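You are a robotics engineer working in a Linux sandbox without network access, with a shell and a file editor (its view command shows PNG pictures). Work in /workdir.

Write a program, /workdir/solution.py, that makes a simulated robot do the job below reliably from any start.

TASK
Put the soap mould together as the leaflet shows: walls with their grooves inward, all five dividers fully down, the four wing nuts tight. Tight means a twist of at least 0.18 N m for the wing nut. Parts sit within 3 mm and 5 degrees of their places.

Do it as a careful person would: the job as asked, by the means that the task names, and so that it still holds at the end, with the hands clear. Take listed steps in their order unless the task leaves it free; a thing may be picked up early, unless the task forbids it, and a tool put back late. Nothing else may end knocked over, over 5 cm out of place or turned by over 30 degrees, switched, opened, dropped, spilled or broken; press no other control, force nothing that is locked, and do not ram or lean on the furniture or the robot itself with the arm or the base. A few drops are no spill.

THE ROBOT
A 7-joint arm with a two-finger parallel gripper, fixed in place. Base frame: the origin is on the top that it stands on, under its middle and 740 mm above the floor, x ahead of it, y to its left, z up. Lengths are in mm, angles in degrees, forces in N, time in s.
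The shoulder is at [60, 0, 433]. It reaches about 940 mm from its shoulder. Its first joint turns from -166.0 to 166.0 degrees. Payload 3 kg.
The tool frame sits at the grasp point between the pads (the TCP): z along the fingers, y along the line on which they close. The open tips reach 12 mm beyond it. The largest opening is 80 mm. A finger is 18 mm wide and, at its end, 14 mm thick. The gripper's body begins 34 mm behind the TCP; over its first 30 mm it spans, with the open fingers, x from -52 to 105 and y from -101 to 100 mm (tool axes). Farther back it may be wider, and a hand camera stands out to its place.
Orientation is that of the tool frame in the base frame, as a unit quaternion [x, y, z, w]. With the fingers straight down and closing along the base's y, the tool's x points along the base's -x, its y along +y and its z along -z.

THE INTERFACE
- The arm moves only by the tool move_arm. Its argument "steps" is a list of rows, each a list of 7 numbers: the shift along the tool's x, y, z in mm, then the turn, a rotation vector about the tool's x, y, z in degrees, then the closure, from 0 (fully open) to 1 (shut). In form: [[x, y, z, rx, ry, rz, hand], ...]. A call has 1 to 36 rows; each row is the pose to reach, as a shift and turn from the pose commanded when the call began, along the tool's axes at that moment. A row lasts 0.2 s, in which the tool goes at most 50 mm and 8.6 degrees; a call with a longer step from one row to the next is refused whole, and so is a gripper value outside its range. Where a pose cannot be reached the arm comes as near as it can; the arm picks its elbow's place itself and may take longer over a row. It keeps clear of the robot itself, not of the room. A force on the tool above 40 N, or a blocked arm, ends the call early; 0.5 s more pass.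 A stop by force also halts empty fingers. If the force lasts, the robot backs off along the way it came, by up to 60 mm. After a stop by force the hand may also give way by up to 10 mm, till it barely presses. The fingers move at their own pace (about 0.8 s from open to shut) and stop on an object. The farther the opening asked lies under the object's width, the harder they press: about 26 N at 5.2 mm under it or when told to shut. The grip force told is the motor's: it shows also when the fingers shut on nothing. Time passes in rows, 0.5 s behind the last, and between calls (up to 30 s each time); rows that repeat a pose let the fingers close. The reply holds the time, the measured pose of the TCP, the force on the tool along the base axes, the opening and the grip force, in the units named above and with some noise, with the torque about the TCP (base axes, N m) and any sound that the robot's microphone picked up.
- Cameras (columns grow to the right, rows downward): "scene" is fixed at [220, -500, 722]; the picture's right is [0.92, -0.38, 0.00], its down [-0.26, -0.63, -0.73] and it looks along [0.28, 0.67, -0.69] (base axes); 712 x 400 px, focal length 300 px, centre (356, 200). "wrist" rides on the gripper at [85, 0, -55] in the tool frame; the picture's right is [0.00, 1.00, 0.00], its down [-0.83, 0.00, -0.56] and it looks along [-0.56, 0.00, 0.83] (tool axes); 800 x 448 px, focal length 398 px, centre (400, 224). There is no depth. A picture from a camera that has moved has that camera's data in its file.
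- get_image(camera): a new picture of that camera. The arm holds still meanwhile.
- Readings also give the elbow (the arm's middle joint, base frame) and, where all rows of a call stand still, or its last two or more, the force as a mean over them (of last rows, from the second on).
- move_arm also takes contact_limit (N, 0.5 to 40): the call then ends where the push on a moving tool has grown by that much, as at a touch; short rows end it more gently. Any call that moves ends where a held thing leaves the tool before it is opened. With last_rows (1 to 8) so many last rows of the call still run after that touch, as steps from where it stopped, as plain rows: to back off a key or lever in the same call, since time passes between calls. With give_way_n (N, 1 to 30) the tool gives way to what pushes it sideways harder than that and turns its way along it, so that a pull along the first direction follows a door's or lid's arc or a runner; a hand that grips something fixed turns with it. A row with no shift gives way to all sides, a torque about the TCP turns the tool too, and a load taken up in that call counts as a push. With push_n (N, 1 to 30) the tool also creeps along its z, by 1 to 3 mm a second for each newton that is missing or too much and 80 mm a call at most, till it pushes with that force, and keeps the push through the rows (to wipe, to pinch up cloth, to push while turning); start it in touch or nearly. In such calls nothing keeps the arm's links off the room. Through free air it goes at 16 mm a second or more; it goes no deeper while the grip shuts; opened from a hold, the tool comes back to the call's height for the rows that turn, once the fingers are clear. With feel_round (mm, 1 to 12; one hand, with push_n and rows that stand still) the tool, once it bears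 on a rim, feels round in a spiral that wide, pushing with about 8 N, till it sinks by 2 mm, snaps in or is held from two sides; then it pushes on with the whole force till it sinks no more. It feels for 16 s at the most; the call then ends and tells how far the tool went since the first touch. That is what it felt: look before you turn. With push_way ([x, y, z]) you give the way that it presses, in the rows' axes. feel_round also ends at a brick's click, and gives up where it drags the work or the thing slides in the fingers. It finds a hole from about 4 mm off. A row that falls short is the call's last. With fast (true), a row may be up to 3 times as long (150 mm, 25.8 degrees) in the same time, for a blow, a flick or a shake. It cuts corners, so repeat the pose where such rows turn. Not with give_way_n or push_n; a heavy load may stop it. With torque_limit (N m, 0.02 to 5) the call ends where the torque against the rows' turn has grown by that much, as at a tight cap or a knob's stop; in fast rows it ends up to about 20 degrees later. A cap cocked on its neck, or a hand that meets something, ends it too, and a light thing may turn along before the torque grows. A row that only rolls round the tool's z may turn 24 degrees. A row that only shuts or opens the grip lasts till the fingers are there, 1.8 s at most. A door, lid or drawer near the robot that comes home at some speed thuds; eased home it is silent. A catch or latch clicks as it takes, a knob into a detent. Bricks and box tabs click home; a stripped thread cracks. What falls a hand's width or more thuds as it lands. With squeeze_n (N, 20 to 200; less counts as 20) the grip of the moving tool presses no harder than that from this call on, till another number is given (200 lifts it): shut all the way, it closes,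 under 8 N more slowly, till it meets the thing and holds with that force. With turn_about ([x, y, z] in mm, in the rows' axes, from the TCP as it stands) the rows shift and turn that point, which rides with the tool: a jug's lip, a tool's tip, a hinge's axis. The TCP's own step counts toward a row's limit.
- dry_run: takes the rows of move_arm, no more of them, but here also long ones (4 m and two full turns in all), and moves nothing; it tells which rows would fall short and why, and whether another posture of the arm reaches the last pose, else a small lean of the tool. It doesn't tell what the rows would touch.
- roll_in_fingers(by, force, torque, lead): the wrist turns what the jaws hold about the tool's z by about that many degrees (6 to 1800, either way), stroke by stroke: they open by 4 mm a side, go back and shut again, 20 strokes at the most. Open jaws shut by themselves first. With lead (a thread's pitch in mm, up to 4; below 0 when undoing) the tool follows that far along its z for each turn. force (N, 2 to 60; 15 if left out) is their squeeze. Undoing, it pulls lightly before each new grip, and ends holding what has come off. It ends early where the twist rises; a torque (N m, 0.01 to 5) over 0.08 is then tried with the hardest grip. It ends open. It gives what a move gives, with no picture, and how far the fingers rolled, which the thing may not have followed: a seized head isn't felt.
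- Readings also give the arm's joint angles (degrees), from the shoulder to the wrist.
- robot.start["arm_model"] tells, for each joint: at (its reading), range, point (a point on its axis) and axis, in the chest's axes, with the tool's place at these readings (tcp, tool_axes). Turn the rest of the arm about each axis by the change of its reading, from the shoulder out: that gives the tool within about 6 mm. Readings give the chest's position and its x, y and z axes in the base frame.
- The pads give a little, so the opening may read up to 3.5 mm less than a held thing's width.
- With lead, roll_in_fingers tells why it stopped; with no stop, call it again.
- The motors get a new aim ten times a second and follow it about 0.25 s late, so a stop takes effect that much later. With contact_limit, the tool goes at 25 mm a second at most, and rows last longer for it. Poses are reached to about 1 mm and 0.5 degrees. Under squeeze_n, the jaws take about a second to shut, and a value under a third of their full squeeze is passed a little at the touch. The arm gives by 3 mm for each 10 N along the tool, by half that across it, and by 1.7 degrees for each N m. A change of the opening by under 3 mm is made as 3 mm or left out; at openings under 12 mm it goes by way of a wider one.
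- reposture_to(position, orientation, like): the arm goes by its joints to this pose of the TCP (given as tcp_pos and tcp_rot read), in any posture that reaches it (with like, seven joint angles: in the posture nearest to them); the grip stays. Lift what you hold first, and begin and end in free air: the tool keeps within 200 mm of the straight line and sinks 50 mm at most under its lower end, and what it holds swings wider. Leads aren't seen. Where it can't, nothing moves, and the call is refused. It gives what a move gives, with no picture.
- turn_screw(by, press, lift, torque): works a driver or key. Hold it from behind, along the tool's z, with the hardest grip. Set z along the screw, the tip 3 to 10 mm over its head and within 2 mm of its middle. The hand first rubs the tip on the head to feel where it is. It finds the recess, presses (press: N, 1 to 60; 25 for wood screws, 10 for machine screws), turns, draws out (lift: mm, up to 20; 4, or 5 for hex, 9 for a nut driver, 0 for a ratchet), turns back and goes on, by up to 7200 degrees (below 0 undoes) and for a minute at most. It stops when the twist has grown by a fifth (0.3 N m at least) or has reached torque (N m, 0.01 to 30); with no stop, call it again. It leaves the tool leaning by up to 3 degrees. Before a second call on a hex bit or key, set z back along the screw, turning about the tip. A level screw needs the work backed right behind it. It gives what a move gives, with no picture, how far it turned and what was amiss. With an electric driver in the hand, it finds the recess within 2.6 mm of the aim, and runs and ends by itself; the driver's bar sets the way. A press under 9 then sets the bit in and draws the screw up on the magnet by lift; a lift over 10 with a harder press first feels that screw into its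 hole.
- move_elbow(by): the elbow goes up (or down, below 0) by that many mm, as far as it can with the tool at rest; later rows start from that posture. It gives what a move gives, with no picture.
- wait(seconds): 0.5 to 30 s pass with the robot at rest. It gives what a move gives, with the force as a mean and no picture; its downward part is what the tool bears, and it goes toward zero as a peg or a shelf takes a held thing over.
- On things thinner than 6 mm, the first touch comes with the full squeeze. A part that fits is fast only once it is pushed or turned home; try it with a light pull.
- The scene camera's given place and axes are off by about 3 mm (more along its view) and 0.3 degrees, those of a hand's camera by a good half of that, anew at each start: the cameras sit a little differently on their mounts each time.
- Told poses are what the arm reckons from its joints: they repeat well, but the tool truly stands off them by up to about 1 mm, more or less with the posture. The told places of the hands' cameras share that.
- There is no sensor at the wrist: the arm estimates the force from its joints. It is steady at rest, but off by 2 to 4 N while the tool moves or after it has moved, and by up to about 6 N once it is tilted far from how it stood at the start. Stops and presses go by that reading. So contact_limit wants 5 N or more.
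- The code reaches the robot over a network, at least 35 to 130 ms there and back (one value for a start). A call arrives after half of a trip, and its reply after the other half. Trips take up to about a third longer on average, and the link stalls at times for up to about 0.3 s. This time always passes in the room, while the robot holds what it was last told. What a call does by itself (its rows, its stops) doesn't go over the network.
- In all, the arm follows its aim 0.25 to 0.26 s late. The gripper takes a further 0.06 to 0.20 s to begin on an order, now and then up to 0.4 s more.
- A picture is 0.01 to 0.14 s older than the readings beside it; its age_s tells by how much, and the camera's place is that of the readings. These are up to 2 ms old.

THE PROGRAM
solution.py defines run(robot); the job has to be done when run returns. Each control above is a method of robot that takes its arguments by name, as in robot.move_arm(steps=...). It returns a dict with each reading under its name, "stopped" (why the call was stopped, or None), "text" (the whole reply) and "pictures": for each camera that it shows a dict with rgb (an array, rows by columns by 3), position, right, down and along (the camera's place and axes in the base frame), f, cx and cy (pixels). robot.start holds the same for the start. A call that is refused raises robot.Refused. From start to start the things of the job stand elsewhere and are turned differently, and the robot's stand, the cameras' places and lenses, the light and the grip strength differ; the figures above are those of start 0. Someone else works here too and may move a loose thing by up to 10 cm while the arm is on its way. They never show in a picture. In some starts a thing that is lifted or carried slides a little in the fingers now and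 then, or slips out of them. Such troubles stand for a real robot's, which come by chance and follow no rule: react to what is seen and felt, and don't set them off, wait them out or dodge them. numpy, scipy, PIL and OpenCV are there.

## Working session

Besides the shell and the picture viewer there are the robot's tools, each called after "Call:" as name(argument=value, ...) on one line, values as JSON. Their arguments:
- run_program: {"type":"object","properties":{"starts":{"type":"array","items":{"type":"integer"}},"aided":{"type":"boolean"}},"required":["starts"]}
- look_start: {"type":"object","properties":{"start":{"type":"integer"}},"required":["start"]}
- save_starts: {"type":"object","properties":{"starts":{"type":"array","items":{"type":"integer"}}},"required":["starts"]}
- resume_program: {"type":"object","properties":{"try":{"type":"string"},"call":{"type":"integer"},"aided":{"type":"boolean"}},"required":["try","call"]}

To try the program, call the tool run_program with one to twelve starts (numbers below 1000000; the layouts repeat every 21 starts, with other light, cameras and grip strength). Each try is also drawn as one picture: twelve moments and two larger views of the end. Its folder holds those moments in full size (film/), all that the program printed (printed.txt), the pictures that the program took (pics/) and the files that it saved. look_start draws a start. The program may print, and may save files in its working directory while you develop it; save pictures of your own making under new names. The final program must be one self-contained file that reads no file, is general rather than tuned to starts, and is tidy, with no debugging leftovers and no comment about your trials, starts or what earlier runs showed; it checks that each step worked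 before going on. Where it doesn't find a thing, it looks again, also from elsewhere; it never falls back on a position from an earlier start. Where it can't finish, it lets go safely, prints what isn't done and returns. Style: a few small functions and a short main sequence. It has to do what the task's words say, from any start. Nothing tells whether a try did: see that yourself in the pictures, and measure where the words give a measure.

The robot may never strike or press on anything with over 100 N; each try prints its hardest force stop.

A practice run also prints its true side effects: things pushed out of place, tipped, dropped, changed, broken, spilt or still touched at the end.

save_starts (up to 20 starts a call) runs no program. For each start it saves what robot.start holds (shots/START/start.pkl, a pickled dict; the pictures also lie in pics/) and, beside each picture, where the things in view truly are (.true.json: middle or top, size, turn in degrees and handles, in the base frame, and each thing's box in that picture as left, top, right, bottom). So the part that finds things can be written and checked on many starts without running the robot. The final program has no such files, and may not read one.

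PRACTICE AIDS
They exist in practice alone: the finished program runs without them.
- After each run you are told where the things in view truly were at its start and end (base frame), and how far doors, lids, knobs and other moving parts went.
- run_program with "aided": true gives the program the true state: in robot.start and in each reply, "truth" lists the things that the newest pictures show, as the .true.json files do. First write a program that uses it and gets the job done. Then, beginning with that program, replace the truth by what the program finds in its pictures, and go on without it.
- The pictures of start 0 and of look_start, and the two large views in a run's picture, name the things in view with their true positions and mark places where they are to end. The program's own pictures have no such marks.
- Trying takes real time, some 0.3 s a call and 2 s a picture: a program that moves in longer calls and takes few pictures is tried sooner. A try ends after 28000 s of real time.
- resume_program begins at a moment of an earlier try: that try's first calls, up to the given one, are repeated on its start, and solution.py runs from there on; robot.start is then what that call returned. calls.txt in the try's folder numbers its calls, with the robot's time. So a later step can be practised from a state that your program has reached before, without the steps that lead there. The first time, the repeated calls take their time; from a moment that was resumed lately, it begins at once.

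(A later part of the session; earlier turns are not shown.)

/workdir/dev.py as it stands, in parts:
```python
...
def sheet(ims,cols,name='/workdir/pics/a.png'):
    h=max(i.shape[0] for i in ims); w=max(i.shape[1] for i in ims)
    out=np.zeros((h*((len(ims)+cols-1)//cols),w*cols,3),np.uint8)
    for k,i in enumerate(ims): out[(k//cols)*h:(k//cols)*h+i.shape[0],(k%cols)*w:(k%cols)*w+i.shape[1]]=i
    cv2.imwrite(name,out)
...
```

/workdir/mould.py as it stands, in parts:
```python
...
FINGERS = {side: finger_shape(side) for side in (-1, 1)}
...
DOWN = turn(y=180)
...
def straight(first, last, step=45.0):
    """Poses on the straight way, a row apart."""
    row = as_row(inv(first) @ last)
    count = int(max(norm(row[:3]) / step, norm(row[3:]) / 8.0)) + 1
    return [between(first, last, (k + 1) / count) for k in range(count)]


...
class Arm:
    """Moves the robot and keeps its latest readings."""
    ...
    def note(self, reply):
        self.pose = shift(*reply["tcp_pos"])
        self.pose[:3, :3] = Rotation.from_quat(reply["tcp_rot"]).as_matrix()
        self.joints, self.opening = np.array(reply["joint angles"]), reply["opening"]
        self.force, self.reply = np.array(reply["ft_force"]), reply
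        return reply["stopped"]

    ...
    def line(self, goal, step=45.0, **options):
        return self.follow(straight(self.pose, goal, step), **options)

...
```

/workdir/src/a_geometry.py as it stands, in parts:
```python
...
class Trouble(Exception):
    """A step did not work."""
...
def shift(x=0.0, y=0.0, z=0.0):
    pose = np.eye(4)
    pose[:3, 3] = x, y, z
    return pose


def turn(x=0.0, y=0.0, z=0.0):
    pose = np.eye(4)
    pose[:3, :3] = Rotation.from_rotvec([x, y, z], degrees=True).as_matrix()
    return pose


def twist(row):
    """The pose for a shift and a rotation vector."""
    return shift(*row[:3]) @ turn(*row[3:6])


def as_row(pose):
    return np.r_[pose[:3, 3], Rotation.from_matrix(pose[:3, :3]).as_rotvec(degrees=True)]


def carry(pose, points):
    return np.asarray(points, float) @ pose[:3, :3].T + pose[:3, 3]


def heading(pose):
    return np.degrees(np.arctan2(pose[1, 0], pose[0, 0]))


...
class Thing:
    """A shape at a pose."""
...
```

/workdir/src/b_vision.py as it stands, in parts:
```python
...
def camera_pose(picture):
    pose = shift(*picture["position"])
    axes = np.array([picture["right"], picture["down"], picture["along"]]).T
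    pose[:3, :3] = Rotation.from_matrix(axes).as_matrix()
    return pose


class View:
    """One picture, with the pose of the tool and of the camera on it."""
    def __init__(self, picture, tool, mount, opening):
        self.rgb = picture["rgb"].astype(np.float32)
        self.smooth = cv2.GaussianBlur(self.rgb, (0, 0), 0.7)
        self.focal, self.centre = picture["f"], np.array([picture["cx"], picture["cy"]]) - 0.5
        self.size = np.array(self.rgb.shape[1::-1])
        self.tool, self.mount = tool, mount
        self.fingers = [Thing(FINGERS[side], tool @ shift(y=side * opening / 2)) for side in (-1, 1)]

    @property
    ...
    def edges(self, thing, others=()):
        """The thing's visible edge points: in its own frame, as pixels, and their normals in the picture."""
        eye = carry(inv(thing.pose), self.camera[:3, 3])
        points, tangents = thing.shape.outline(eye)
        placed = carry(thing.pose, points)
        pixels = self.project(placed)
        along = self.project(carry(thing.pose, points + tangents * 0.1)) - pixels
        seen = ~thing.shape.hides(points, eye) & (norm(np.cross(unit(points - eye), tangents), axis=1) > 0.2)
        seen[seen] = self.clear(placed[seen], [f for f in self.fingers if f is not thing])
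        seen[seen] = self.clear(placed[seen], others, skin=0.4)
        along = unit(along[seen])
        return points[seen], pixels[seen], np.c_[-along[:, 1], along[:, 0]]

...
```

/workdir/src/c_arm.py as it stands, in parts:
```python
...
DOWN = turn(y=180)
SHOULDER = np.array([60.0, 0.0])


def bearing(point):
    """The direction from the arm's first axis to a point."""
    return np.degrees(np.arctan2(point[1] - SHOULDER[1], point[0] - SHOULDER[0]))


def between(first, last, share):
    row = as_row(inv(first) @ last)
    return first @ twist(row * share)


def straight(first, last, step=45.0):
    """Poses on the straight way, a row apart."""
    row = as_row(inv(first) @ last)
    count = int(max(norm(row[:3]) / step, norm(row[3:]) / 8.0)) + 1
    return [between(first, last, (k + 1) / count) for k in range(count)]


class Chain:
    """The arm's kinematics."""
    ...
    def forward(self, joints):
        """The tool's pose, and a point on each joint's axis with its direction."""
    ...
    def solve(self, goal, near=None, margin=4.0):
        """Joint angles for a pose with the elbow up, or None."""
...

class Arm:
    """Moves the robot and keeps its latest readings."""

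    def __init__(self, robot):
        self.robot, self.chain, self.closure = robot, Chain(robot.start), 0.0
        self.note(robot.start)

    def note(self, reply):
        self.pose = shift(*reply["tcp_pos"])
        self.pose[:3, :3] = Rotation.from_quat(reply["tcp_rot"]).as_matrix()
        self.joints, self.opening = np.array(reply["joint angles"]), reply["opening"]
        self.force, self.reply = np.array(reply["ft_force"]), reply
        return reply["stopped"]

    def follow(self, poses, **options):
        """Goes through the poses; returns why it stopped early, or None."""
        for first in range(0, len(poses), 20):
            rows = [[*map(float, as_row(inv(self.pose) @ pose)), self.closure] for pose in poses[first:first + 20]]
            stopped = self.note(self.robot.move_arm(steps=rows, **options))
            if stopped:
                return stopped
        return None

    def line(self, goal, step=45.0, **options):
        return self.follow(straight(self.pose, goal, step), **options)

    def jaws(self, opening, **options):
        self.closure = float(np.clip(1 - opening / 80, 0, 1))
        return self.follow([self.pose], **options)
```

Call:
run_program(starts=[11], aided=true)

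```text
start 11: the program ran to its end; ended at 90 s after 70 calls; force stops 0; side effects: none; picture: runs/008_start11/film.png
truly, at the start (base frame, mm): long wall middle [825.0, 225.0, 31.0], turned -90.0 degrees; end wall middle [245.0, 163.0, 31.0], turned -180.0 degrees; long wall middle [770.0, 225.0, 31.0], turned -90.0 degrees; end wall middle [245.0, 115.0, 31.0], turned -180.0 degrees; long divider middle [718.0, 225.0, 39.0], turned -90.0 degrees; long divider middle [673.0, 225.0, 39.0], turned -90.0 degrees; cross divider middle [245.0, 211.0, 39.0], turned 180.0 degrees; cross divider middle [245.0, 256.0, 39.0], turned -180.0 degrees; cross divider middle [245.0, 301.0, 39.0], turned -180.0 degrees; wing nut middle [422.0, 358.0, 14.0], turned -96.0 degrees; wing nut middle [479.0, 379.0, 14.0], turned 109.0 degrees; wing nut middle [608.0, 354.0, 13.0], turned 1.0 degrees; wing nut middle [298.0, 402.0, 13.0], turned -123.0 degrees; soap mould board middle [500.0, 250.0, 10.0], turned -180.0 degrees; mould base middle [500.0, 195.0, 48.0], turned 180.0 degrees; leaflet middle [542.0, -54.0, 133.0], turned -174.0 degrees
truly, at the end (base frame, mm): long wall middle [825.0, 225.0, 31.0], turned -90.0 degrees; end wall middle [245.0, 163.0, 31.0], turned -180.0 degrees; long wall middle [770.0, 225.0, 31.0], turned -90.0 degrees; end wall middle [245.0, 115.0, 31.0], turned -180.0 degrees; long divider middle [718.0, 225.0, 39.0], turned -90.0 degrees; long divider middle [673.0, 225.0, 39.0], turned -90.0 degrees; cross divider middle [245.0, 211.0, 39.0], turned 180.0 degrees; cross divider middle [245.0, 256.0, 39.0], turned -180.0 degrees; cross divider middle [245.0, 301.0, 39.0], turned -180.0 degrees; wing nut middle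 [422.0, 358.0, 14.0], turned -96.0 degrees; wing nut middle [479.0, 379.0, 14.0], turned 109.0 degrees; wing nut middle [608.0, 354.0, 13.0], turned 1.0 degrees; wing nut middle [298.0, 402.0, 13.0], turned -123.0 degrees; mould base middle [500.0, 195.0, 48.0], turned 180.0 degrees; soap mould board middle [500.0, 250.0, 10.0], turned -180.0 degrees; leaflet middle [542.0, -54.0, 133.0], turned -174.0 degrees
  0.   -0.08] [ 0.  -1.2  0.9]
down3c [ 0.1 -0.1  0.5  0.   0.   0. ] [ 0.2 -0.9  1. ]
[ 29.81  24.36  -0.   153.25  -0.03   2.4   29.85]
[ 32.3  24.2  -1.  153.2   6.3   2.6  25.3]
settle [ 0.2   0.3   0.3  -0.11  0.   -0.11] [ 0.  -0.3  1.3]
settle [-0.2   0.2   0.5  -0.11 -0.11 -0.11] [ 0.  -0.3  1.1]
settle [ 0.7  -0.8  -0.7   0.34  0.23  0.46] [-1.  -0.2  1.2]
settle [-0.1   0.1   0.6  -0.11 -0.11 -0.11] [-1.4 -0.1  1.4]
settle [-0.1   0.1  -0.6  -0.11 -0.11 -0.11] [-1.1 -0.6  1.4]
settle [-0.3   0.2   0.5  -0.11 -0.11 -0.11] [ 0.  -0.2  1.7]
settle [-0.3   0.1   0.3   0.34  0.23  0.  ] [ 0.4 -0.6  0.9]
down1 [-0.5   0.6   0.4  -0.11 -0.11  0.46] [ 0.7 -0.5  0.6]
down1 [ 0.3  -0.2   0.2   0.34  0.23 -0.11] [0.8 0.  0.8]
down1 [ 0.5  -0.1  -0.4  -0.11 -0.11 -0.11] [ 1.8 -0.3  0.5]
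down1 [-0.3   0.8  -0.3  -0.11 -0.11 -0.11] [ 1.5 -0.8  0.9]
down1 [ 0.3  -0.3   0.6  -0.11 -0.11 -0.11] [ 1.4 -0.2  1.5]
down1 [-0.1   0.1  -0.3  -0.11  0.46  0.46] [-0.3  0.3  0.1]
down3 [-0.2   0.   -0.2  -0.   -0.   -0.11] [-0.1  0.   1. ]
down3 [-0.1 -0.2  0.7  0.   0.   0. ] [ 0.  -0.3  1.2]
down3 [ 0.1  0.  -0.3  0.   0.   0. ] [-0.1  0.1  0.8]
down3c [0.2 0.2 1.  0.  0.  0. ] [0.1 0.5 1.9]
down3c [ 0.1  0.  -0.3  0.   0.   0. ] [0.4 0.1 1.6]
down3c [ 0.2  0.1 -0.4  0.   0.   0. ] [0.4 0.3 1.8]
[  18.29   43.63    0.    107.85    0.01   28.52 -161.71]
[   4.7   44.8   13.1  107.3  -19.2   29.9 -149.2]
settle [ 0.8   0.    0.3  -0.11 -0.23  0.11] [-0.2 -0.8  0.5]
settle [ 0.6   0.6   0.2  -0.11 -0.34  0.11] [ 0.2 -0.9  0.2]
settle [-0.3   0.    0.3   0.    0.34  0.11] [ 0.5 -0.8  1.1]
settle [-0.9  -0.4  -0.4   0.34  0.11 -0.46] [ 0.1 -0.4  0.5]
settle [ 0.6   0.2   0.4  -0.11 -0.23  0.  ] [ 0.7 -1.3  0.4]
settle [ 0.6   0.   -0.3  -0.11 -0.23  0.  ] [ 0.9 -1.4  0.3]
settle [-1.    0.2  -0.4   0.    0.46  0.11] [ 0.9 -1.2  0.6]
down1 [0.   0.3  0.4  0.23 0.11 0.11] [0.6 0.6 1.2]
down1 [ 0.1  -0.5   0.1  -0.11 -0.23  0.  ] [1.1 0.5 1.5]
down1 [-0.1   0.4   0.1   0.    0.46  0.11] [1.4 0.2 2.3]
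down1 [-0.2  -0.4  -0.8  -0.11 -0.46  0.11] [0.8 0.  2.7]
down1 [ 0.3  -0.2   0.6  -0.    0.23 -0.46] [ 0.5 -0.1  1.8]
down1 [ 0.   -0.1   0.1   0.    0.34  0.11] [0.8 0.2 1.6]
down3 [-0.2 -0.3 -0.4  0.   0.   0. ] [-0.2  0.4  1.9]
down3 [0.3 0.1 0.7 0.  0.  0. ] [0.7 0.3 0.9]
down3 [ 0.2  0.5 -0.7  0.   0.   0. ] [0.2 0.2 0. ]
down3c [ 0.5 -0.6 -0.1  0.   0.   0. ] [-0.5 -0.4  1.5]
down3c [0. 0. 1. 0. 0. 0.] [-0.5  0.   2. ]
down3c [-0.1 -0.2 -0.6  0.   0.   0. ] [-1.6  0.2  2. ]
```

```bash
cd /workdir && cat > solution.py <<'E'
import sys; sys.path.insert(0,'/workdir')
from dev import *
def run(robot):
    a=Arm(robot); log=[]
    goal=shift(500,267,150)@turn(z=90)@DOWN
    a.line(goal)
    for ax,st in ((5,.08),(3,.08),(4,.08),(0,.2),(1,.2),(2,.2)):
        for sg in (1,-1):
            for k in range(14):
                row=[0.]*7; row[ax]=st*sg
                r=robot.move_arm(steps=[row]); a.note(r)
                log.append((ax,sg*st,*as_row(inv(goal)@a.pose),*a.joints))
    np.save('log.npy',log)
E
```

```text
(no output)
```

Call:
run_program(starts=[11], aided=true)

```text
start 11: the program ran to its end; ended at 144 s after 169 calls; force stops 0; side effects: none; picture: runs/009_start11/film.png
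truly, at the start (base frame, mm): long wall middle [825.0, 225.0, 31.0], turned -90.0 degrees; end wall middle [245.0, 163.0, 31.0], turned -180.0 degrees; long wall middle [770.0, 225.0, 31.0], turned -90.0 degrees; end wall middle [245.0, 115.0, 31.0], turned -180.0 degrees; long divider middle [718.0, 225.0, 39.0], turned -90.0 degrees; long divider middle [673.0, 225.0, 39.0], turned -90.0 degrees; cross divider middle [245.0, 211.0, 39.0], turned 180.0 degrees; cross divider middle [245.0, 256.0, 39.0], turned -180.0 degrees; cross divider middle [245.0, 301.0, 39.0], turned -180.0 degrees; wing nut middle [422.0, 358.0, 14.0], turned -96.0 degrees; wing nut middle [479.0, 379.0, 14.0], turned 109.0 degrees; wing nut middle [608.0, 354.0, 13.0], turned 1.0 degrees; wing nut middle [298.0, 402.0, 13.0], turned -123.0 degrees; soap mould board middle [500.0, 250.0, 10.0], turned -180.0 degrees; mould base middle [500.0, 195.0, 48.0], turned 180.0 degrees; leaflet middle [542.0, -54.0, 133.0], turned -174.0 degrees
truly, at the end (base frame, mm): long wall middle [825.0, 225.0, 31.0], turned -90.0 degrees; end wall middle [245.0, 163.0, 31.0], turned -180.0 degrees; long wall middle [770.0, 225.0, 31.0], turned -90.0 degrees; end wall middle [245.0, 115.0, 31.0], turned -180.0 degrees; long divider middle [718.0, 225.0, 39.0], turned -90.0 degrees; long divider middle [673.0, 225.0, 39.0], turned -90.0 degrees; cross divider middle [245.0, 211.0, 39.0], turned 180.0 degrees; cross divider middle [245.0, 256.0, 39.0], turned -180.0 degrees; cross divider middle [245.0, 301.0, 39.0], turned -180.0 degrees; wing nut middle [422.0, 358.0, 14.0], turned -96.0 degrees; wing nut middle [479.0, 379.0, 14.0], turned 109.0 degrees; wing nut middle [608.0, 354.0, 13.0], turned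 1.0 degrees; wing nut middle [298.0, 402.0, 13.0], turned -123.0 degrees; soap mould board middle [500.0, 250.0, 10.0], turned -180.0 degrees; mould base middle [500.0, 195.0, 48.0], turned 180.0 degrees; leaflet middle [542.0, -54.0, 133.0], turned -174.0 degrees
```

```bash
cd /workdir && cat > plot.py <<'E'
import numpy as np,cv2
def plot(series,name='/workdir/pics/a.png',w=1400,h=130):
    ims=[]
    for label,ys in series:
        ys=np.atleast_2d(ys); im=np.full((h,w,3),255,np.uint8); lo,hi=ys.min(),ys.max()+1e-9
        for y,c in zip(ys,((0,0,0),(0,0,255),(255,0,0),(0,160,0))):
            p=np.c_[np.linspace(90,w-5,len(y)),(h-8)-(y-lo)/(hi-lo)*(h-16)].astype(np.int32)
            cv2.polylines(im,[p],False,c,1,cv2.LINE_AA)
            for q in p: cv2.circle(im,tuple(q),2,c,-1)
        cv2.putText(im,'%.2f'%hi,(0,12),0,.45,0); cv2.putText(im,'%.2f'%lo,(0,h-4),0,.45,0); cv2.putText(im,label,(0,h//2),0,.5,0); im[-1]=128
        ims.append(im)
    cv2.imwrite(name,np.vstack(ims))
E
python - <<'E'
from plot import *
L=np.load('runs/009_start11/log.npy')
S=[]
for k in range(6):
    c=np.cumsum(L[:,1]*(L[:,0]==k))
    S.append(('xyzXYZ'[k],[L[:,2+k],c]))
plot(S,h=160)
E
```

```text
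(no output)
```

View /workdir/pics/a.png

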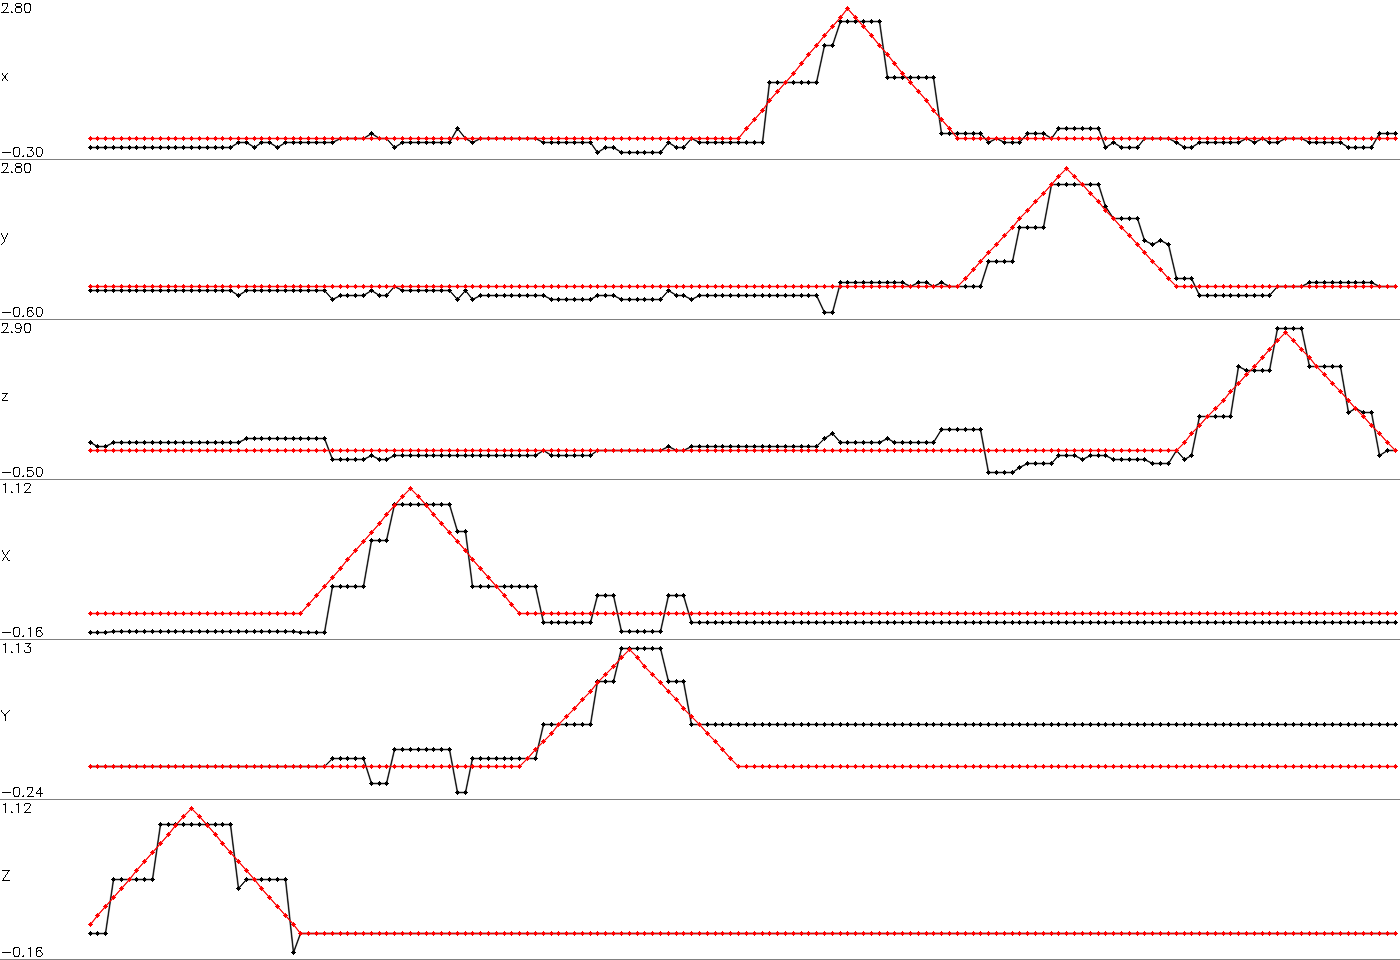

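```bash
cd /workdir && cat > solution.py <<'E'
import sys; sys.path.insert(0,'/workdir')
from dev import *
def run(robot):
    a=Arm(robot); log=[]
    goal=shift(500,267,200)@DOWN
    a.line(goal)
    def rec(r,ax,st):
        a.note(r); log.append((ax,st,*as_row(inv(goal)@a.pose),*a.joints))
    for ax,st in ((5,.1),(0,.25),(1,.25)):
        for sg in (1,-1):
            for k in range(24):
                row=[0.]*7; row[ax]=st*sg
                rec(robot.move_arm(steps=[row]),ax,st*sg)
    for ax,st in ((5,.1),(0,.25)):
        for sg in (1,-1):
            for k in range(12):
                row=[0.]*7; row[ax]=st*sg
                rec(robot.move_arm(steps=[row],give_way_n=20),ax,st*sg)
    c=np.zeros(6)
    for ax,st in ((5,.1),(0,.25)):
        for sg in (1,-1):
            for k in range(12):
                c[ax]+=st*sg; g=goal@twist(c)
                rec(robot.reposture_to(position=g[:3,3].tolist(),orientation=Rotation.from_matrix(g[:3,:3]).as_quat().tolist(),like=a.joints.tolist()),ax,st*sg)
    np.save('log.npy',log)
E
```

```text
(no output)
```

Call:
run_program(starts=[11], aided=true)

```text
start 11: the program ran to its end; ended at 202 s after 241 calls; force stops 0; side effects: none; picture: runs/010_start11/film.png
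truly, at the start (base frame, mm): long wall middle [825.0, 225.0, 31.0], turned -90.0 degrees; end wall middle [245.0, 163.0, 31.0], turned -180.0 degrees; long wall middle [770.0, 225.0, 31.0], turned -90.0 degrees; end wall middle [245.0, 115.0, 31.0], turned -180.0 degrees; long divider middle [718.0, 225.0, 39.0], turned -90.0 degrees; long divider middle [673.0, 225.0, 39.0], turned -90.0 degrees; cross divider middle [245.0, 211.0, 39.0], turned 180.0 degrees; cross divider middle [245.0, 256.0, 39.0], turned -180.0 degrees; cross divider middle [245.0, 301.0, 39.0], turned -180.0 degrees; wing nut middle [422.0, 358.0, 14.0], turned -96.0 degrees; wing nut middle [479.0, 379.0, 14.0], turned 109.0 degrees; wing nut middle [608.0, 354.0, 13.0], turned 1.0 degrees; wing nut middle [298.0, 402.0, 13.0], turned -123.0 degrees; soap mould board middle [500.0, 250.0, 10.0], turned -180.0 degrees; mould base middle [500.0, 195.0, 48.0], turned 180.0 degrees; leaflet middle [542.0, -54.0, 133.0], turned -174.0 degrees
truly, at the end (base frame, mm): long wall middle [825.0, 225.0, 31.0], turned -90.0 degrees; end wall middle [245.0, 163.0, 31.0], turned -180.0 degrees; long wall middle [770.0, 225.0, 31.0], turned -90.0 degrees; end wall middle [245.0, 115.0, 31.0], turned -180.0 degrees; long divider middle [718.0, 225.0, 39.0], turned -90.0 degrees; long divider middle [673.0, 225.0, 39.0], turned -90.0 degrees; cross divider middle [245.0, 211.0, 39.0], turned 180.0 degrees; cross divider middle [245.0, 256.0, 39.0], turned -180.0 degrees; cross divider middle [245.0, 301.0, 39.0], turned -180.0 degrees; wing nut middle [422.0, 358.0, 14.0], turned -96.0 degrees; wing nut middle [479.0, 379.0, 14.0], turned 109.0 degrees; wing nut middle [608.0, 354.0, 13.0], turned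 1.0 degrees; wing nut middle [298.0, 402.0, 13.0], turned -123.0 degrees; mould base middle [500.0, 195.0, 48.0], turned 180.0 degrees; soap mould board middle [500.0, 250.0, 10.0], turned -180.0 degrees; leaflet middle [542.0, -54.0, 133.0], turned -174.0 degrees
```

```bash
cd /workdir && python - <<'E'
from plot import *
L=np.load('runs/010_start11/log.npy')
S=[]
for k in range(6):
    c=np.cumsum(L[:,1]*(L[:,0]==k))
    S.append(('xyzXYZ'[k],[L[:,2+k],c]))
for k in range(7): S.append(('j%d'%(k+1),L[:,8+k]))
plot(S,h=105,w=1700)
E
```

```text
(no output)
```

View /workdir/pics/a.png

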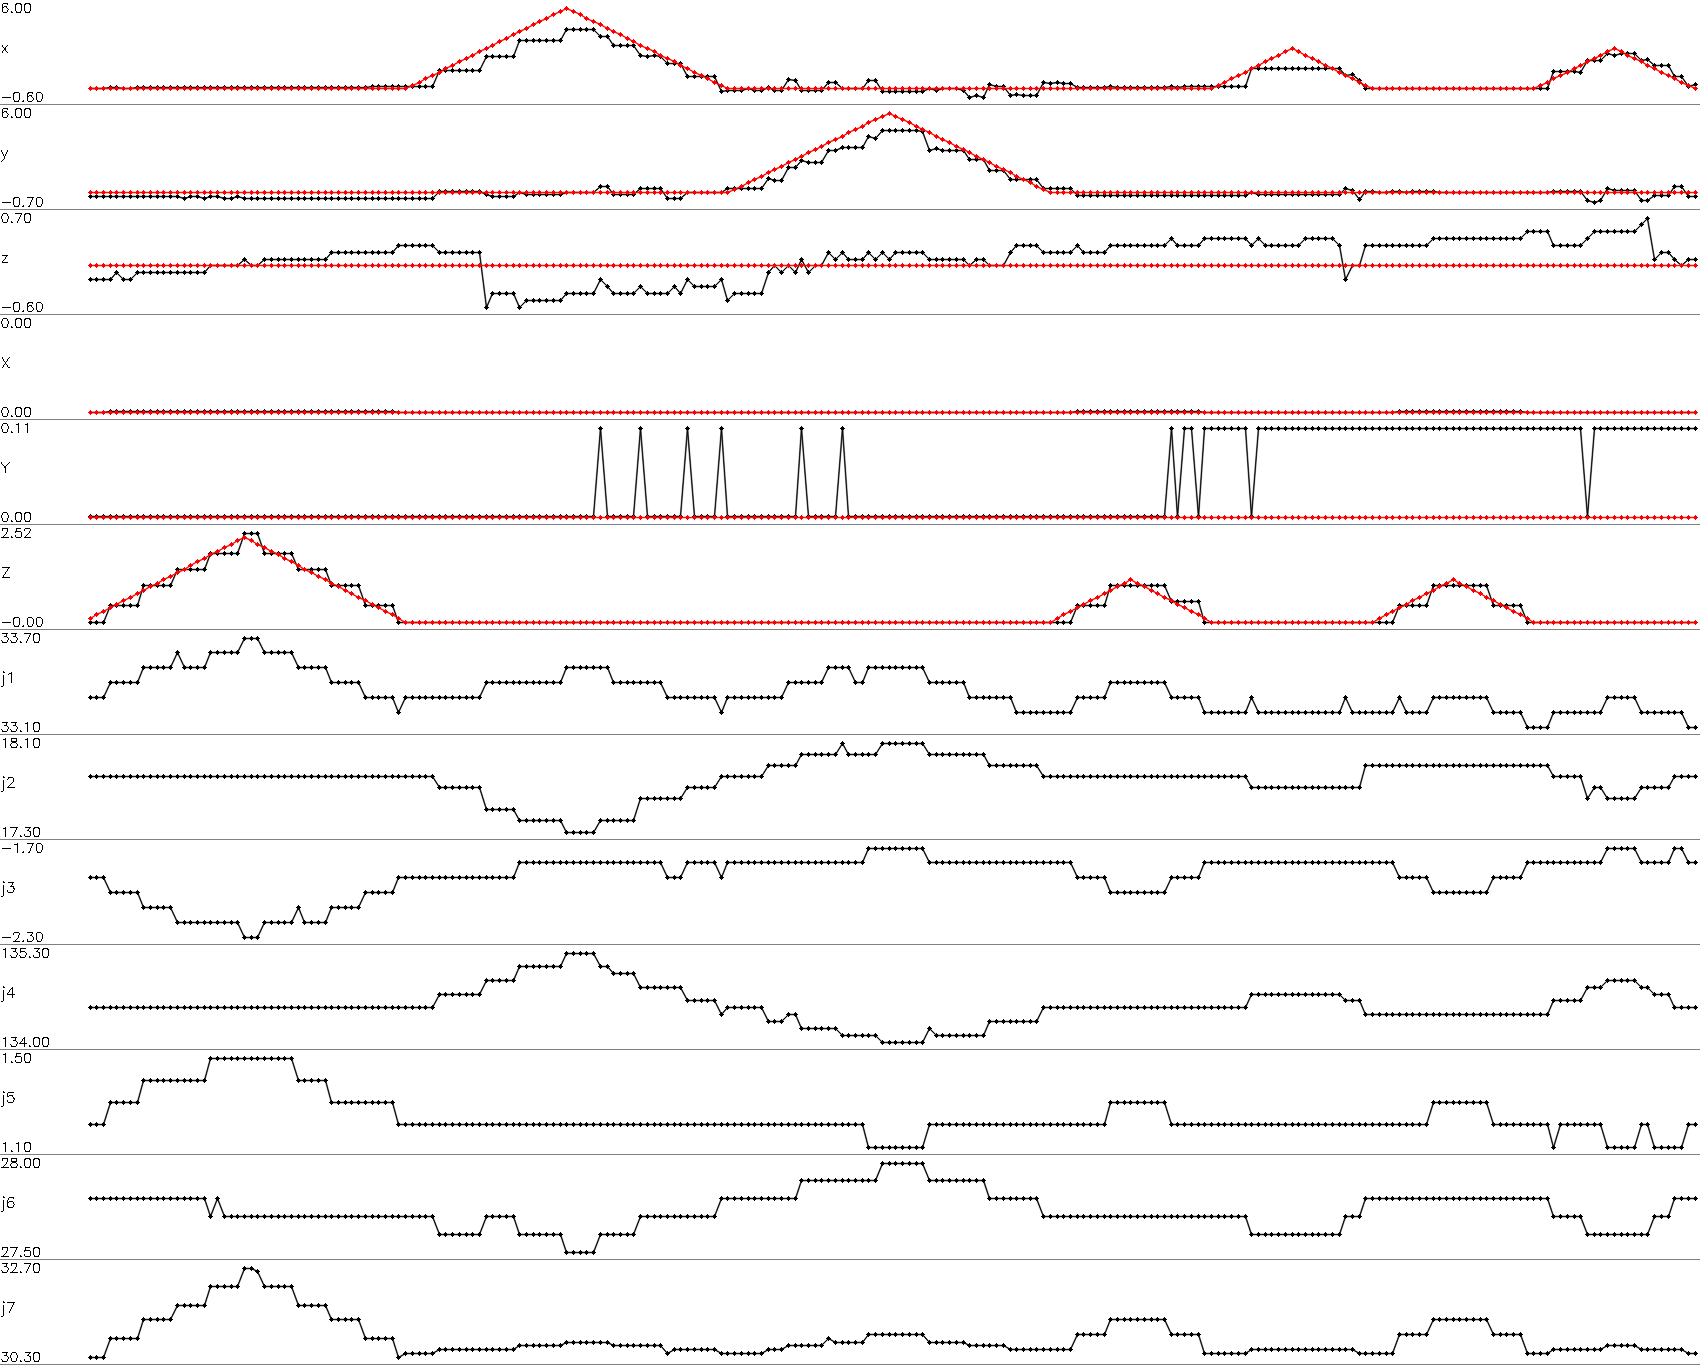

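```bash
cd /workdir && cat > solution.py <<'E'
import sys; sys.path.insert(0,'/workdir')
from dev import *
def run(robot):
    a=Arm(robot); log=[]; rng=np.random.default_rng(0)
    goal=shift(500,267,200)@DOWN
    cmd=a.pose.copy()
    def go(poses):
        nonlocal cmd
        rows=[np.round(as_row(inv(cmd)@p),1) for p in poses]
        a.note(robot.move_arm(steps=[[*map(float,r),0.] for r in rows])); cmd=cmd@twist(rows[-1])
    go(straight(cmd,goal))
    for k in range(160):
        t=goal@twist(rng.uniform(-1,1,6)*[2,2,2,1,1,1])
        via=[t@twist(rng.uniform(-1,1,6)*[15,15,15,4,4,4])] if k<80 else []
        go(via+[t]); log.append((*as_row(inv(goal)@cmd),*as_row(inv(goal)@a.pose),*a.joints))
    np.save('log.npy',log)
E
```

```text
(no output)
```

Call:
run_program(starts=[11], aided=true)

```text
start 11: the program ran to its end; ended at 154 s after 161 calls; force stops 0; side effects: none; picture: runs/011_start11/film.png
truly, at the start (base frame, mm): long wall middle [825.0, 225.0, 31.0], turned -90.0 degrees; end wall middle [245.0, 163.0, 31.0], turned -180.0 degrees; long wall middle [770.0, 225.0, 31.0], turned -90.0 degrees; end wall middle [245.0, 115.0, 31.0], turned -180.0 degrees; long divider middle [718.0, 225.0, 39.0], turned -90.0 degrees; long divider middle [673.0, 225.0, 39.0], turned -90.0 degrees; cross divider middle [245.0, 211.0, 39.0], turned 180.0 degrees; cross divider middle [245.0, 256.0, 39.0], turned -180.0 degrees; cross divider middle [245.0, 301.0, 39.0], turned -180.0 degrees; wing nut middle [422.0, 358.0, 14.0], turned -96.0 degrees; wing nut middle [479.0, 379.0, 14.0], turned 109.0 degrees; wing nut middle [608.0, 354.0, 13.0], turned 1.0 degrees; wing nut middle [298.0, 402.0, 13.0], turned -123.0 degrees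; soap mould board middle [500.0, 250.0, 10.0], turned -180.0 degrees; mould base middle [500.0, 195.0, 48.0], turned 180.0 degrees; leaflet middle [542.0, -54.0, 133.0], turned -174.0 degrees
truly, at the end (base frame, mm): long wall middle [825.0, 225.0, 31.0], turned -90.0 degrees; end wall middle [245.0, 163.0, 31.0], turned -180.0 degrees; long wall middle [770.0, 225.0, 31.0], turned -90.0 degrees; end wall middle [245.0, 115.0, 31.0], turned -180.0 degrees; long divider middle [718.0, 225.0, 39.0], turned -90.0 degrees; long divider middle [673.0, 225.0, 39.0], turned -90.0 degrees; cross divider middle [245.0, 211.0, 39.0], turned 180.0 degrees; cross divider middle [245.0, 256.0, 39.0], turned -180.0 degrees; cross divider middle [245.0, 301.0, 39.0], turned -180.0 degrees; wing nut middle [422.0, 358.0, 14.0], turned -96.0 degrees; wing nut middle [479.0, 379.0, 14.0], turned 109.0 degrees; wing nut middle [608.0, 354.0, 13.0], turned 1.0 degrees; wing nut middle [298.0, 402.0, 13.0], turned -123.0 degrees; mould base middle [500.0, 195.0, 48.0], turned 180.0 degrees; soap mould board middle [500.0, 250.0, 10.0], turned -180.0 degrees; leaflet middle [542.0, -54.0, 133.0], turned -174.0 degrees
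```

```bash
cd /workdir && cat >> plot.py <<'E'
def scatter(sets,name='/workdir/pics/a.png',s=400,cols=4):
    ims=[]
    for label,P,r in sets:
        im=np.full((s,s,3),255,np.uint8)
        for i,p in enumerate(P): cv2.circle(im,(int(s/2+p[0]/r*s/2),int(s/2-p[1]/r*s/2)),2,(0,0,255) if i<len(P)/2 else (255,0,0),-1)
        cv2.putText(im,label+' +-%g'%r,(4,14),0,.5,0); im[-1]=im[:,-1]=128; im[s//2,::4]=im[::4,s//2]=128; ims.append(im)
    while len(ims)%cols: ims.append(ims[0]*0)
    cv2.imwrite(name,np.vstack([np.hstack(ims[i:i+cols]) for i in range(0,len(ims),cols)]))
E
python - <<'E'
from plot import *
L=np.load('runs/011_start11/log.npy'); C=L[:,:6]; Mm=L[:,6:12]; E=Mm-C
print(E[:80].std(0),E[80:].std(0),E.mean(0))
scatter([('xy',Mm[:,:2],3),('xz',Mm[:,[0,2]],3),('XY',Mm[:,3:5],1.5),('XZ',Mm[:,[3,5]],1.5),('exy',E[:,:2],1.5),('exz',E[:,[0,2]],1.5),('eXY',E[:,3:5],.75),('eXZ',E[:,[3,5]],.75)])
E
```

```text
[0.34207358 0.31338857 0.3025251  0.15444162 0.14092682 0.14190041] [0.29269121 0.25313734 0.33069111 0.13467836 0.15129583 0.13766111] [-0.02204752 -0.05469874 -0.10559777 -0.00134248  0.00087913 -0.00455748]
```

View /workdir/pics/a.png

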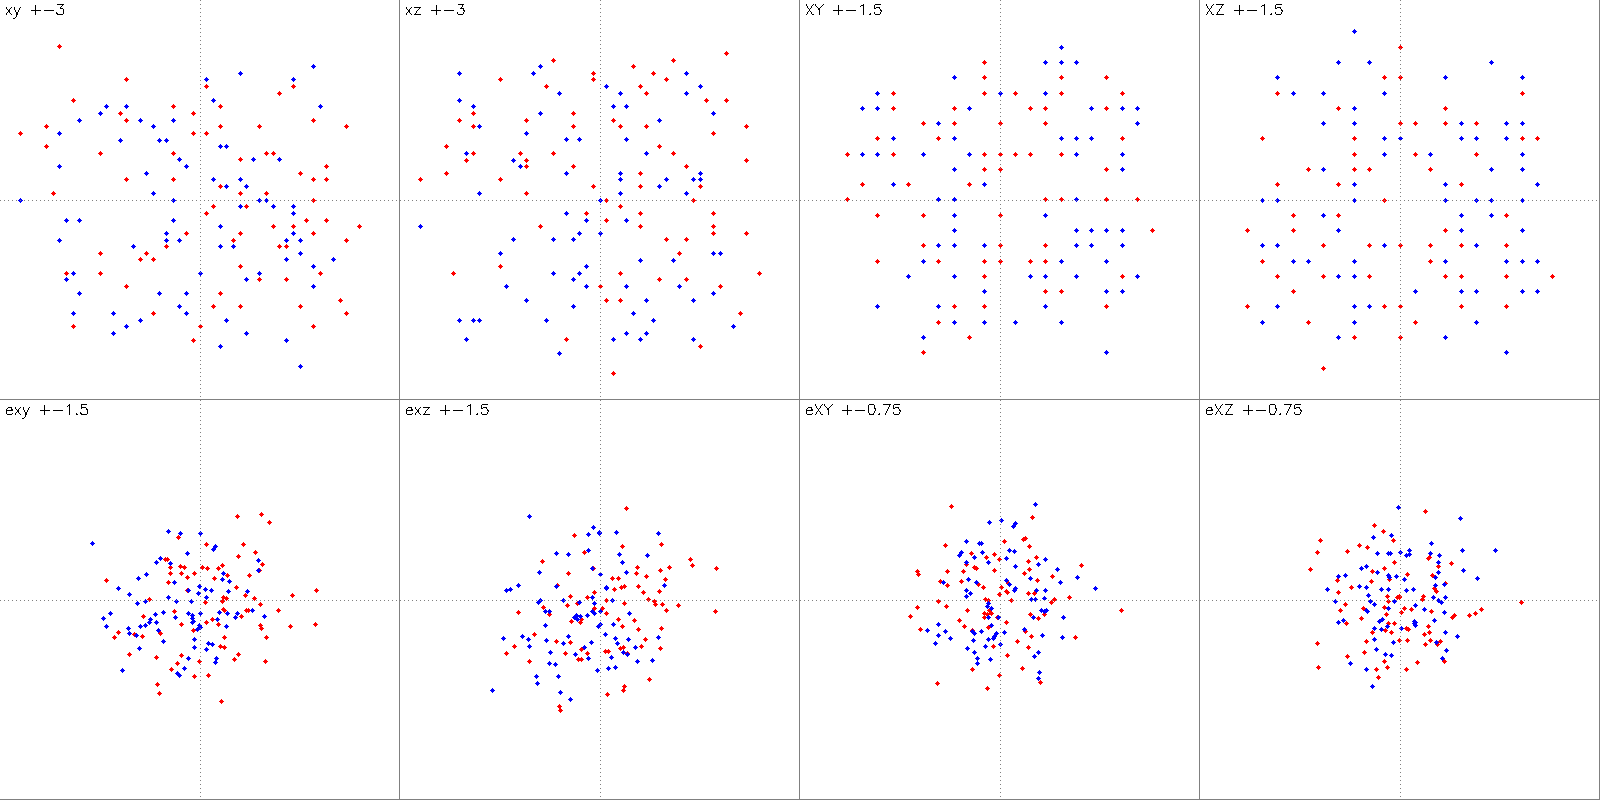

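```bash
cd /workdir && python - <<'E'
p='/workdir/src/c_arm.py'; s=open(p).read()
s=s[:s.index('class Arm:')]+'''class Arm:
    """Moves the robot, takes its pictures and keeps its latest readings."""

    def __init__(self, robot):
        self.robot, self.chain, self.closure = robot, Chain(robot.start), 0.0
        self.note(robot.start)
        self.told_mount = self.mount = inv(self.pose) @ camera_pose(robot.start["pictures"]["wrist"])

    def note(self, reply, aim=None):
        """Keeps a reply's readings, and the aim from which the next rows will count."""
        self.pose = shift(*reply["tcp_pos"])
        self.pose[:3, :3] = Rotation.from_quat(reply["tcp_rot"]).as_matrix()
        self.joints, self.opening = np.array(reply["joint angles"]), reply["opening"]
        self.force, self.reply = np.array(reply["ft_force"]), reply
        lost = aim is None or reply["stopped"] or gap(aim, self.pose) > 2.5
        self.aim = self.pose if lost else between(aim, self.pose, 0.25)
        return reply["stopped"]

    def follow(self, poses, **options):
        """Goes through the poses; returns why it stopped early, or None."""
        for first in range(0, len(poses), 20):
            rows = [as_row(inv(self.aim) @ pose).round(1) for pose in poses[first:first + 20]]
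            reply = self.robot.move_arm(steps=[[*map(float, row), self.closure] for row in rows], **options)
            if self.note(reply, self.aim @ twist(rows[-1])):
                return reply["stopped"]
        return None

    def line(self, goal, step=45.0, **options):
        return self.follow(straight(self.aim, goal, step), **options)

    def jaws(self, opening, **options):
        self.closure = round(float(np.clip(1 - opening / 80, 0, 1)), 2)
        return self.follow([self.aim], **options)

    def reposture(self, joints):
        position, orientation = self.aim[:3, 3].tolist(), Rotation.from_matrix(self.aim[:3, :3]).as_quat().tolist()
        try:
            self.note(self.robot.reposture_to(position=position, orientation=orientation, like=joints.tolist()))
        except self.robot.Refused:
            pass

    def arc(self, goal):
        """Poses on the way that turns all joints evenly, never below its ends."""
        last = self.chain.solve(goal)
        if last is None:
            raise Trouble("a pose is out of reach")
        first = self.chain.solve(self.aim, self.joints)
        first = self.joints if first is None else first
        ends, poses = [self.chain.forward(joints)[0] for joints in (first, last)], [self.aim]
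        count = int(abs(last - first).max()) + 1
        for share in np.arange(1, count + 1) / count:
            pose = self.chain.forward(first + (last - first) * share)[0]
            pose = pose @ between(inv(ends[0]) @ self.aim, inv(ends[1]) @ goal, share)
            pose[2, 3] = self.aim[2, 3] + (goal[2, 3] - self.aim[2, 3]) * share
            row = as_row(inv(poses[-1]) @ pose)
            if share == 1 or max(norm(row[:3]) / 30, norm(row[3:]) / 6.0) > 1:
                poses += straight(poses[-1], pose)
        return poses[1:], last

    def travel(self, goal, cruise=CRUISE):
        """Up, across and down to goal."""
        if self.aim[2, 3] < cruise - 5:
            self.checked(self.line(lifted(self.aim, cruise)))
        poses, joints = self.arc(lifted(goal, cruise))
        self.checked(self.follow(poses))
        if abs(self.joints - joints).max() > 20:
            print("repost", self.joints, joints)
            self.reposture(joints)
        if gap(self.pose, goal) > 2.5:
            self.checked(self.line(goal))
        if gap(self.pose, goal) > 5:
            raise Trouble("the arm fell short of a pose")

    @staticmethod
    def checked(stopped):
        if stopped:
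            raise Trouble(f"the arm was stopped: {stopped}")

    def look(self):
        picture = self.robot.get_image(camera="wrist")["pictures"]["wrist"]
        tool = camera_pose(picture) @ inv(self.told_mount)
        tool[:3, 3] = self.pose[:3, 3]
        return View(picture, tool, self.mount, self.opening)

    def facing(self, target, distance, yaw, lean=0.0):
        """The tool's pose for a picture of target; lean is the line of sight's angle from the vertical."""
        camera = shift(*target) @ turn(z=yaw) @ DOWN @ turn(y=-lean) @ turn(z=90) @ shift(z=-distance)
        return camera @ inv(self.mount)


'''
s=s.replace('''SHOULDER = np.array([60.0, 0.0])
''','''SHOULDER = np.array([60.0, 0.0])
CRUISE = 200.0
''').replace('''def straight(first''','''def gap(first, last):
    """How far two poses are apart, a degree counting as 2 mm."""
    return norm(as_row(inv(first) @ last) * (1, 1, 1, 2, 2, 2))


def lifted(pose, height):
    return shift(z=max(height - pose[2, 3], 0)) @ pose


def straight(first''')
open(p,'w').write(s)
E
cat >> dev.py <<'E'
def truth_frame(s):
    T=[t for c in ('scene','wrist') for t in json.load(open(f'/workdir/shots/{s}/pics/000_{c}.true.json'))['things']]
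    return frame_from(T),T
def frame_from(ts):
    ts=list({(t['name'],tuple(t['centre'])):t for t in ts}.values())
    ld=[t for t in ts if t['name']=='long divider']; cd=[t for t in ts if t['name']=='cross divider']
    yaw=(ld[0]['yaw']+90) if ld else (cd[0]['yaw']+180)
    R=turn(z=yaw)[:2,:2]
    b=[t for t in ts if t['name']=='mould base']
    if b: o=np.array(b[0]['centre'][:2])
    elif len(ld)==2: o=np.mean([t['centre'][:2] for t in ld],0)-R@[195.5,30]
    else: o=np.mean([t['centre'][:2] for t in cd],0)-R@[-255,61]
    return shift(*o,26)@turn(z=yaw)
def pack(v): return dict(rgb=v.rgb.astype(np.uint8),f=v.focal,cx=v.centre[0]+.5,cy=v.centre[1]+.5,tool=v.tool,mount=v.mount,opening=v.opening)
def unpack(d): return View(d,d['tool'],d['mount'],d['opening'])
E
python - <<'E'
p='/workdir/src/b_vision.py'; s=open(p).read()
s=s.replace("""        self.tool, self.mount = tool, mount
        self.fingers = [Thing(FINGERS[side], tool @ shift(y=side * opening / 2)) for side in (-1, 1)]
""","""        self.tool, self.mount, self.opening = tool, mount, opening

    @property
    def fingers(self):
        sides = () if self.opening is None else (-1, 1)
        return [Thing(FINGERS[side], self.tool @ shift(y=side * self.opening / 2)) for side in sides]
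""").replace("[f for f in self.fingers if f is not thing]","[f for f in self.fingers if f.shape is not thing.shape]")
open(p,'w').write(s)
E
cat > solution.py <<'E'
import sys; sys.path.insert(0,'/workdir')
from dev import *
def run(robot):
    a=Arm(robot); B=frame_from(robot.start['truth']); yaw=heading(B); out={'views':[],'B':B,'truth':list(robot.start['truth'])}
    get=robot.get_image
    class R:
        def __getattr__(s,n): return getattr(robot,n)
        def get_image(s,**k):
            r=robot.get_image(**k); out['truth']+=r['truth']; return r
    a.robot=R()
    a.line(lifted(a.pose,400))
    az=bearing(a.pose[:3,3])
    def shoot(target,d,y,lean,cr):
        try: a.travel(a.facing(target,d,y,lean),cr); out['views'].append(pack(a.look()))
        except Trouble as e: print('!!',target,y,e,a.joints)
    shoot((60+440*np.cos(np.radians(az)),440*np.sin(np.radians(az)),0),540,az,0,380)
    p=robot.get_image(camera='scene')['pictures']['scene']; out['scene']=pack(View(p,camera_pose(p),np.eye(4),None))
    for x,y,yw,lean in ((-220,0,0,0),(-60,110,0,0),(130,0,0,10),(300,90,0,25)):
        shoot(carry(B,(x,y,0)),480,yaw+yw,lean,380)
    for x,y,yw,lean in ((130,110,0,20),(40,110,90,0),(-40,110,180,0),(-120,110,90,25),(0,60,-60,15)):
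        shoot(carry(B,(x,y,0)),270,yaw+yw,lean,190)
    out['truth']=list({(t['name'],tuple(t['centre'])):t for t in out['truth']}.values())
    pickle.dump(out,open('survey.pkl','wb'))
E
```

```text
(no output)
```

Call:
run_program(starts=[0], aided=true)

```text
start 0: the program ran to its end; ended at 24 s after 21 calls; force stops 0; side effects: none; picture: runs/012_start0/film.png
truly, at the start (base frame, mm): long wall middle [874.0, -16.0, 29.0], turned 123.0 degrees; end wall middle [245.0, -137.0, 31.0], turned -180.0 degrees; long wall middle [770.0, -75.0, 31.0], turned -90.0 degrees; end wall middle [245.0, -185.0, 31.0], turned -180.0 degrees; long divider middle [718.0, -75.0, 39.0], turned -90.0 degrees; long divider middle [673.0, -75.0, 39.0], turned -90.0 degrees; cross divider middle [245.0, -89.0, 39.0], turned 180.0 degrees; cross divider middle [245.0, -44.0, 39.0], turned -180.0 degrees; cross divider middle [245.0, 1.0, 39.0], turned -180.0 degrees; wing nut middle [402.0, 22.0, 14.0], turned 172.0 degrees; wing nut middle [365.0, 58.0, 13.0], turned -124.0 degrees; wing nut middle [595.0, 63.0, 13.0], turned -171.0 degrees; soap mould board middle [500.0, -50.0, 10.0], turned -180.0 degrees; mould base middle [500.0, -105.0, 48.0], turned -180.0 degrees
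truly, at the end (base frame, mm): long wall middle [874.0, -16.0, 29.0], turned 123.0 degrees; end wall middle [245.0, -137.0, 31.0], turned -180.0 degrees; long wall middle [770.0, -75.0, 31.0], turned -90.0 degrees; end wall middle [245.0, -185.0, 31.0], turned -180.0 degrees; long divider middle [718.0, -75.0, 39.0], turned -90.0 degrees; long divider middle [673.0, -75.0, 39.0], turned -90.0 degrees; cross divider middle [245.0, -89.0, 39.0], turned 180.0 degrees; cross divider middle [245.0, -44.0, 39.0], turned -180.0 degrees; cross divider middle [245.0, 1.0, 39.0], turned -180.0 degrees; wing nut middle [402.0, 22.0, 14.0], turned 172.0 degrees; wing nut middle [365.0, 58.0, 13.0], turned -124.0 degrees; wing nut middle [595.0, 63.0, 13.0], turned -171.0 degrees; mould base middle [500.0, -105.0, 48.0], turned -180.0 degrees; soap mould board middle [500.0, -50.0, 10.0], turned -180.0 degrees; leaflet middle [531.0, -426.0, 133.0], turned -175.0 degrees
!! [460.   5.  26.] 180.0 a pose is out of reach [ 19.2  18.2  -5.5 132.8 -44.8  47.8 -40.3]
```

```bash
cd /workdir && python - <<'E'
from dev import *
D=pickle.load(open('runs/012_start0/survey.pkl','rb'))
sheet([v['rgb'][...,::-1] for v in D['views']+[D['scene']]],2)
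E
python -c "
import cv2; im=cv2.imread('/workdir/pics/a.png'); cv2.imwrite('/workdir/pics/a.png',cv2.resize(im,None,fx=.75,fy=.75,interpolation=cv2.INTER_AREA))"
```

```text
(no output)
```

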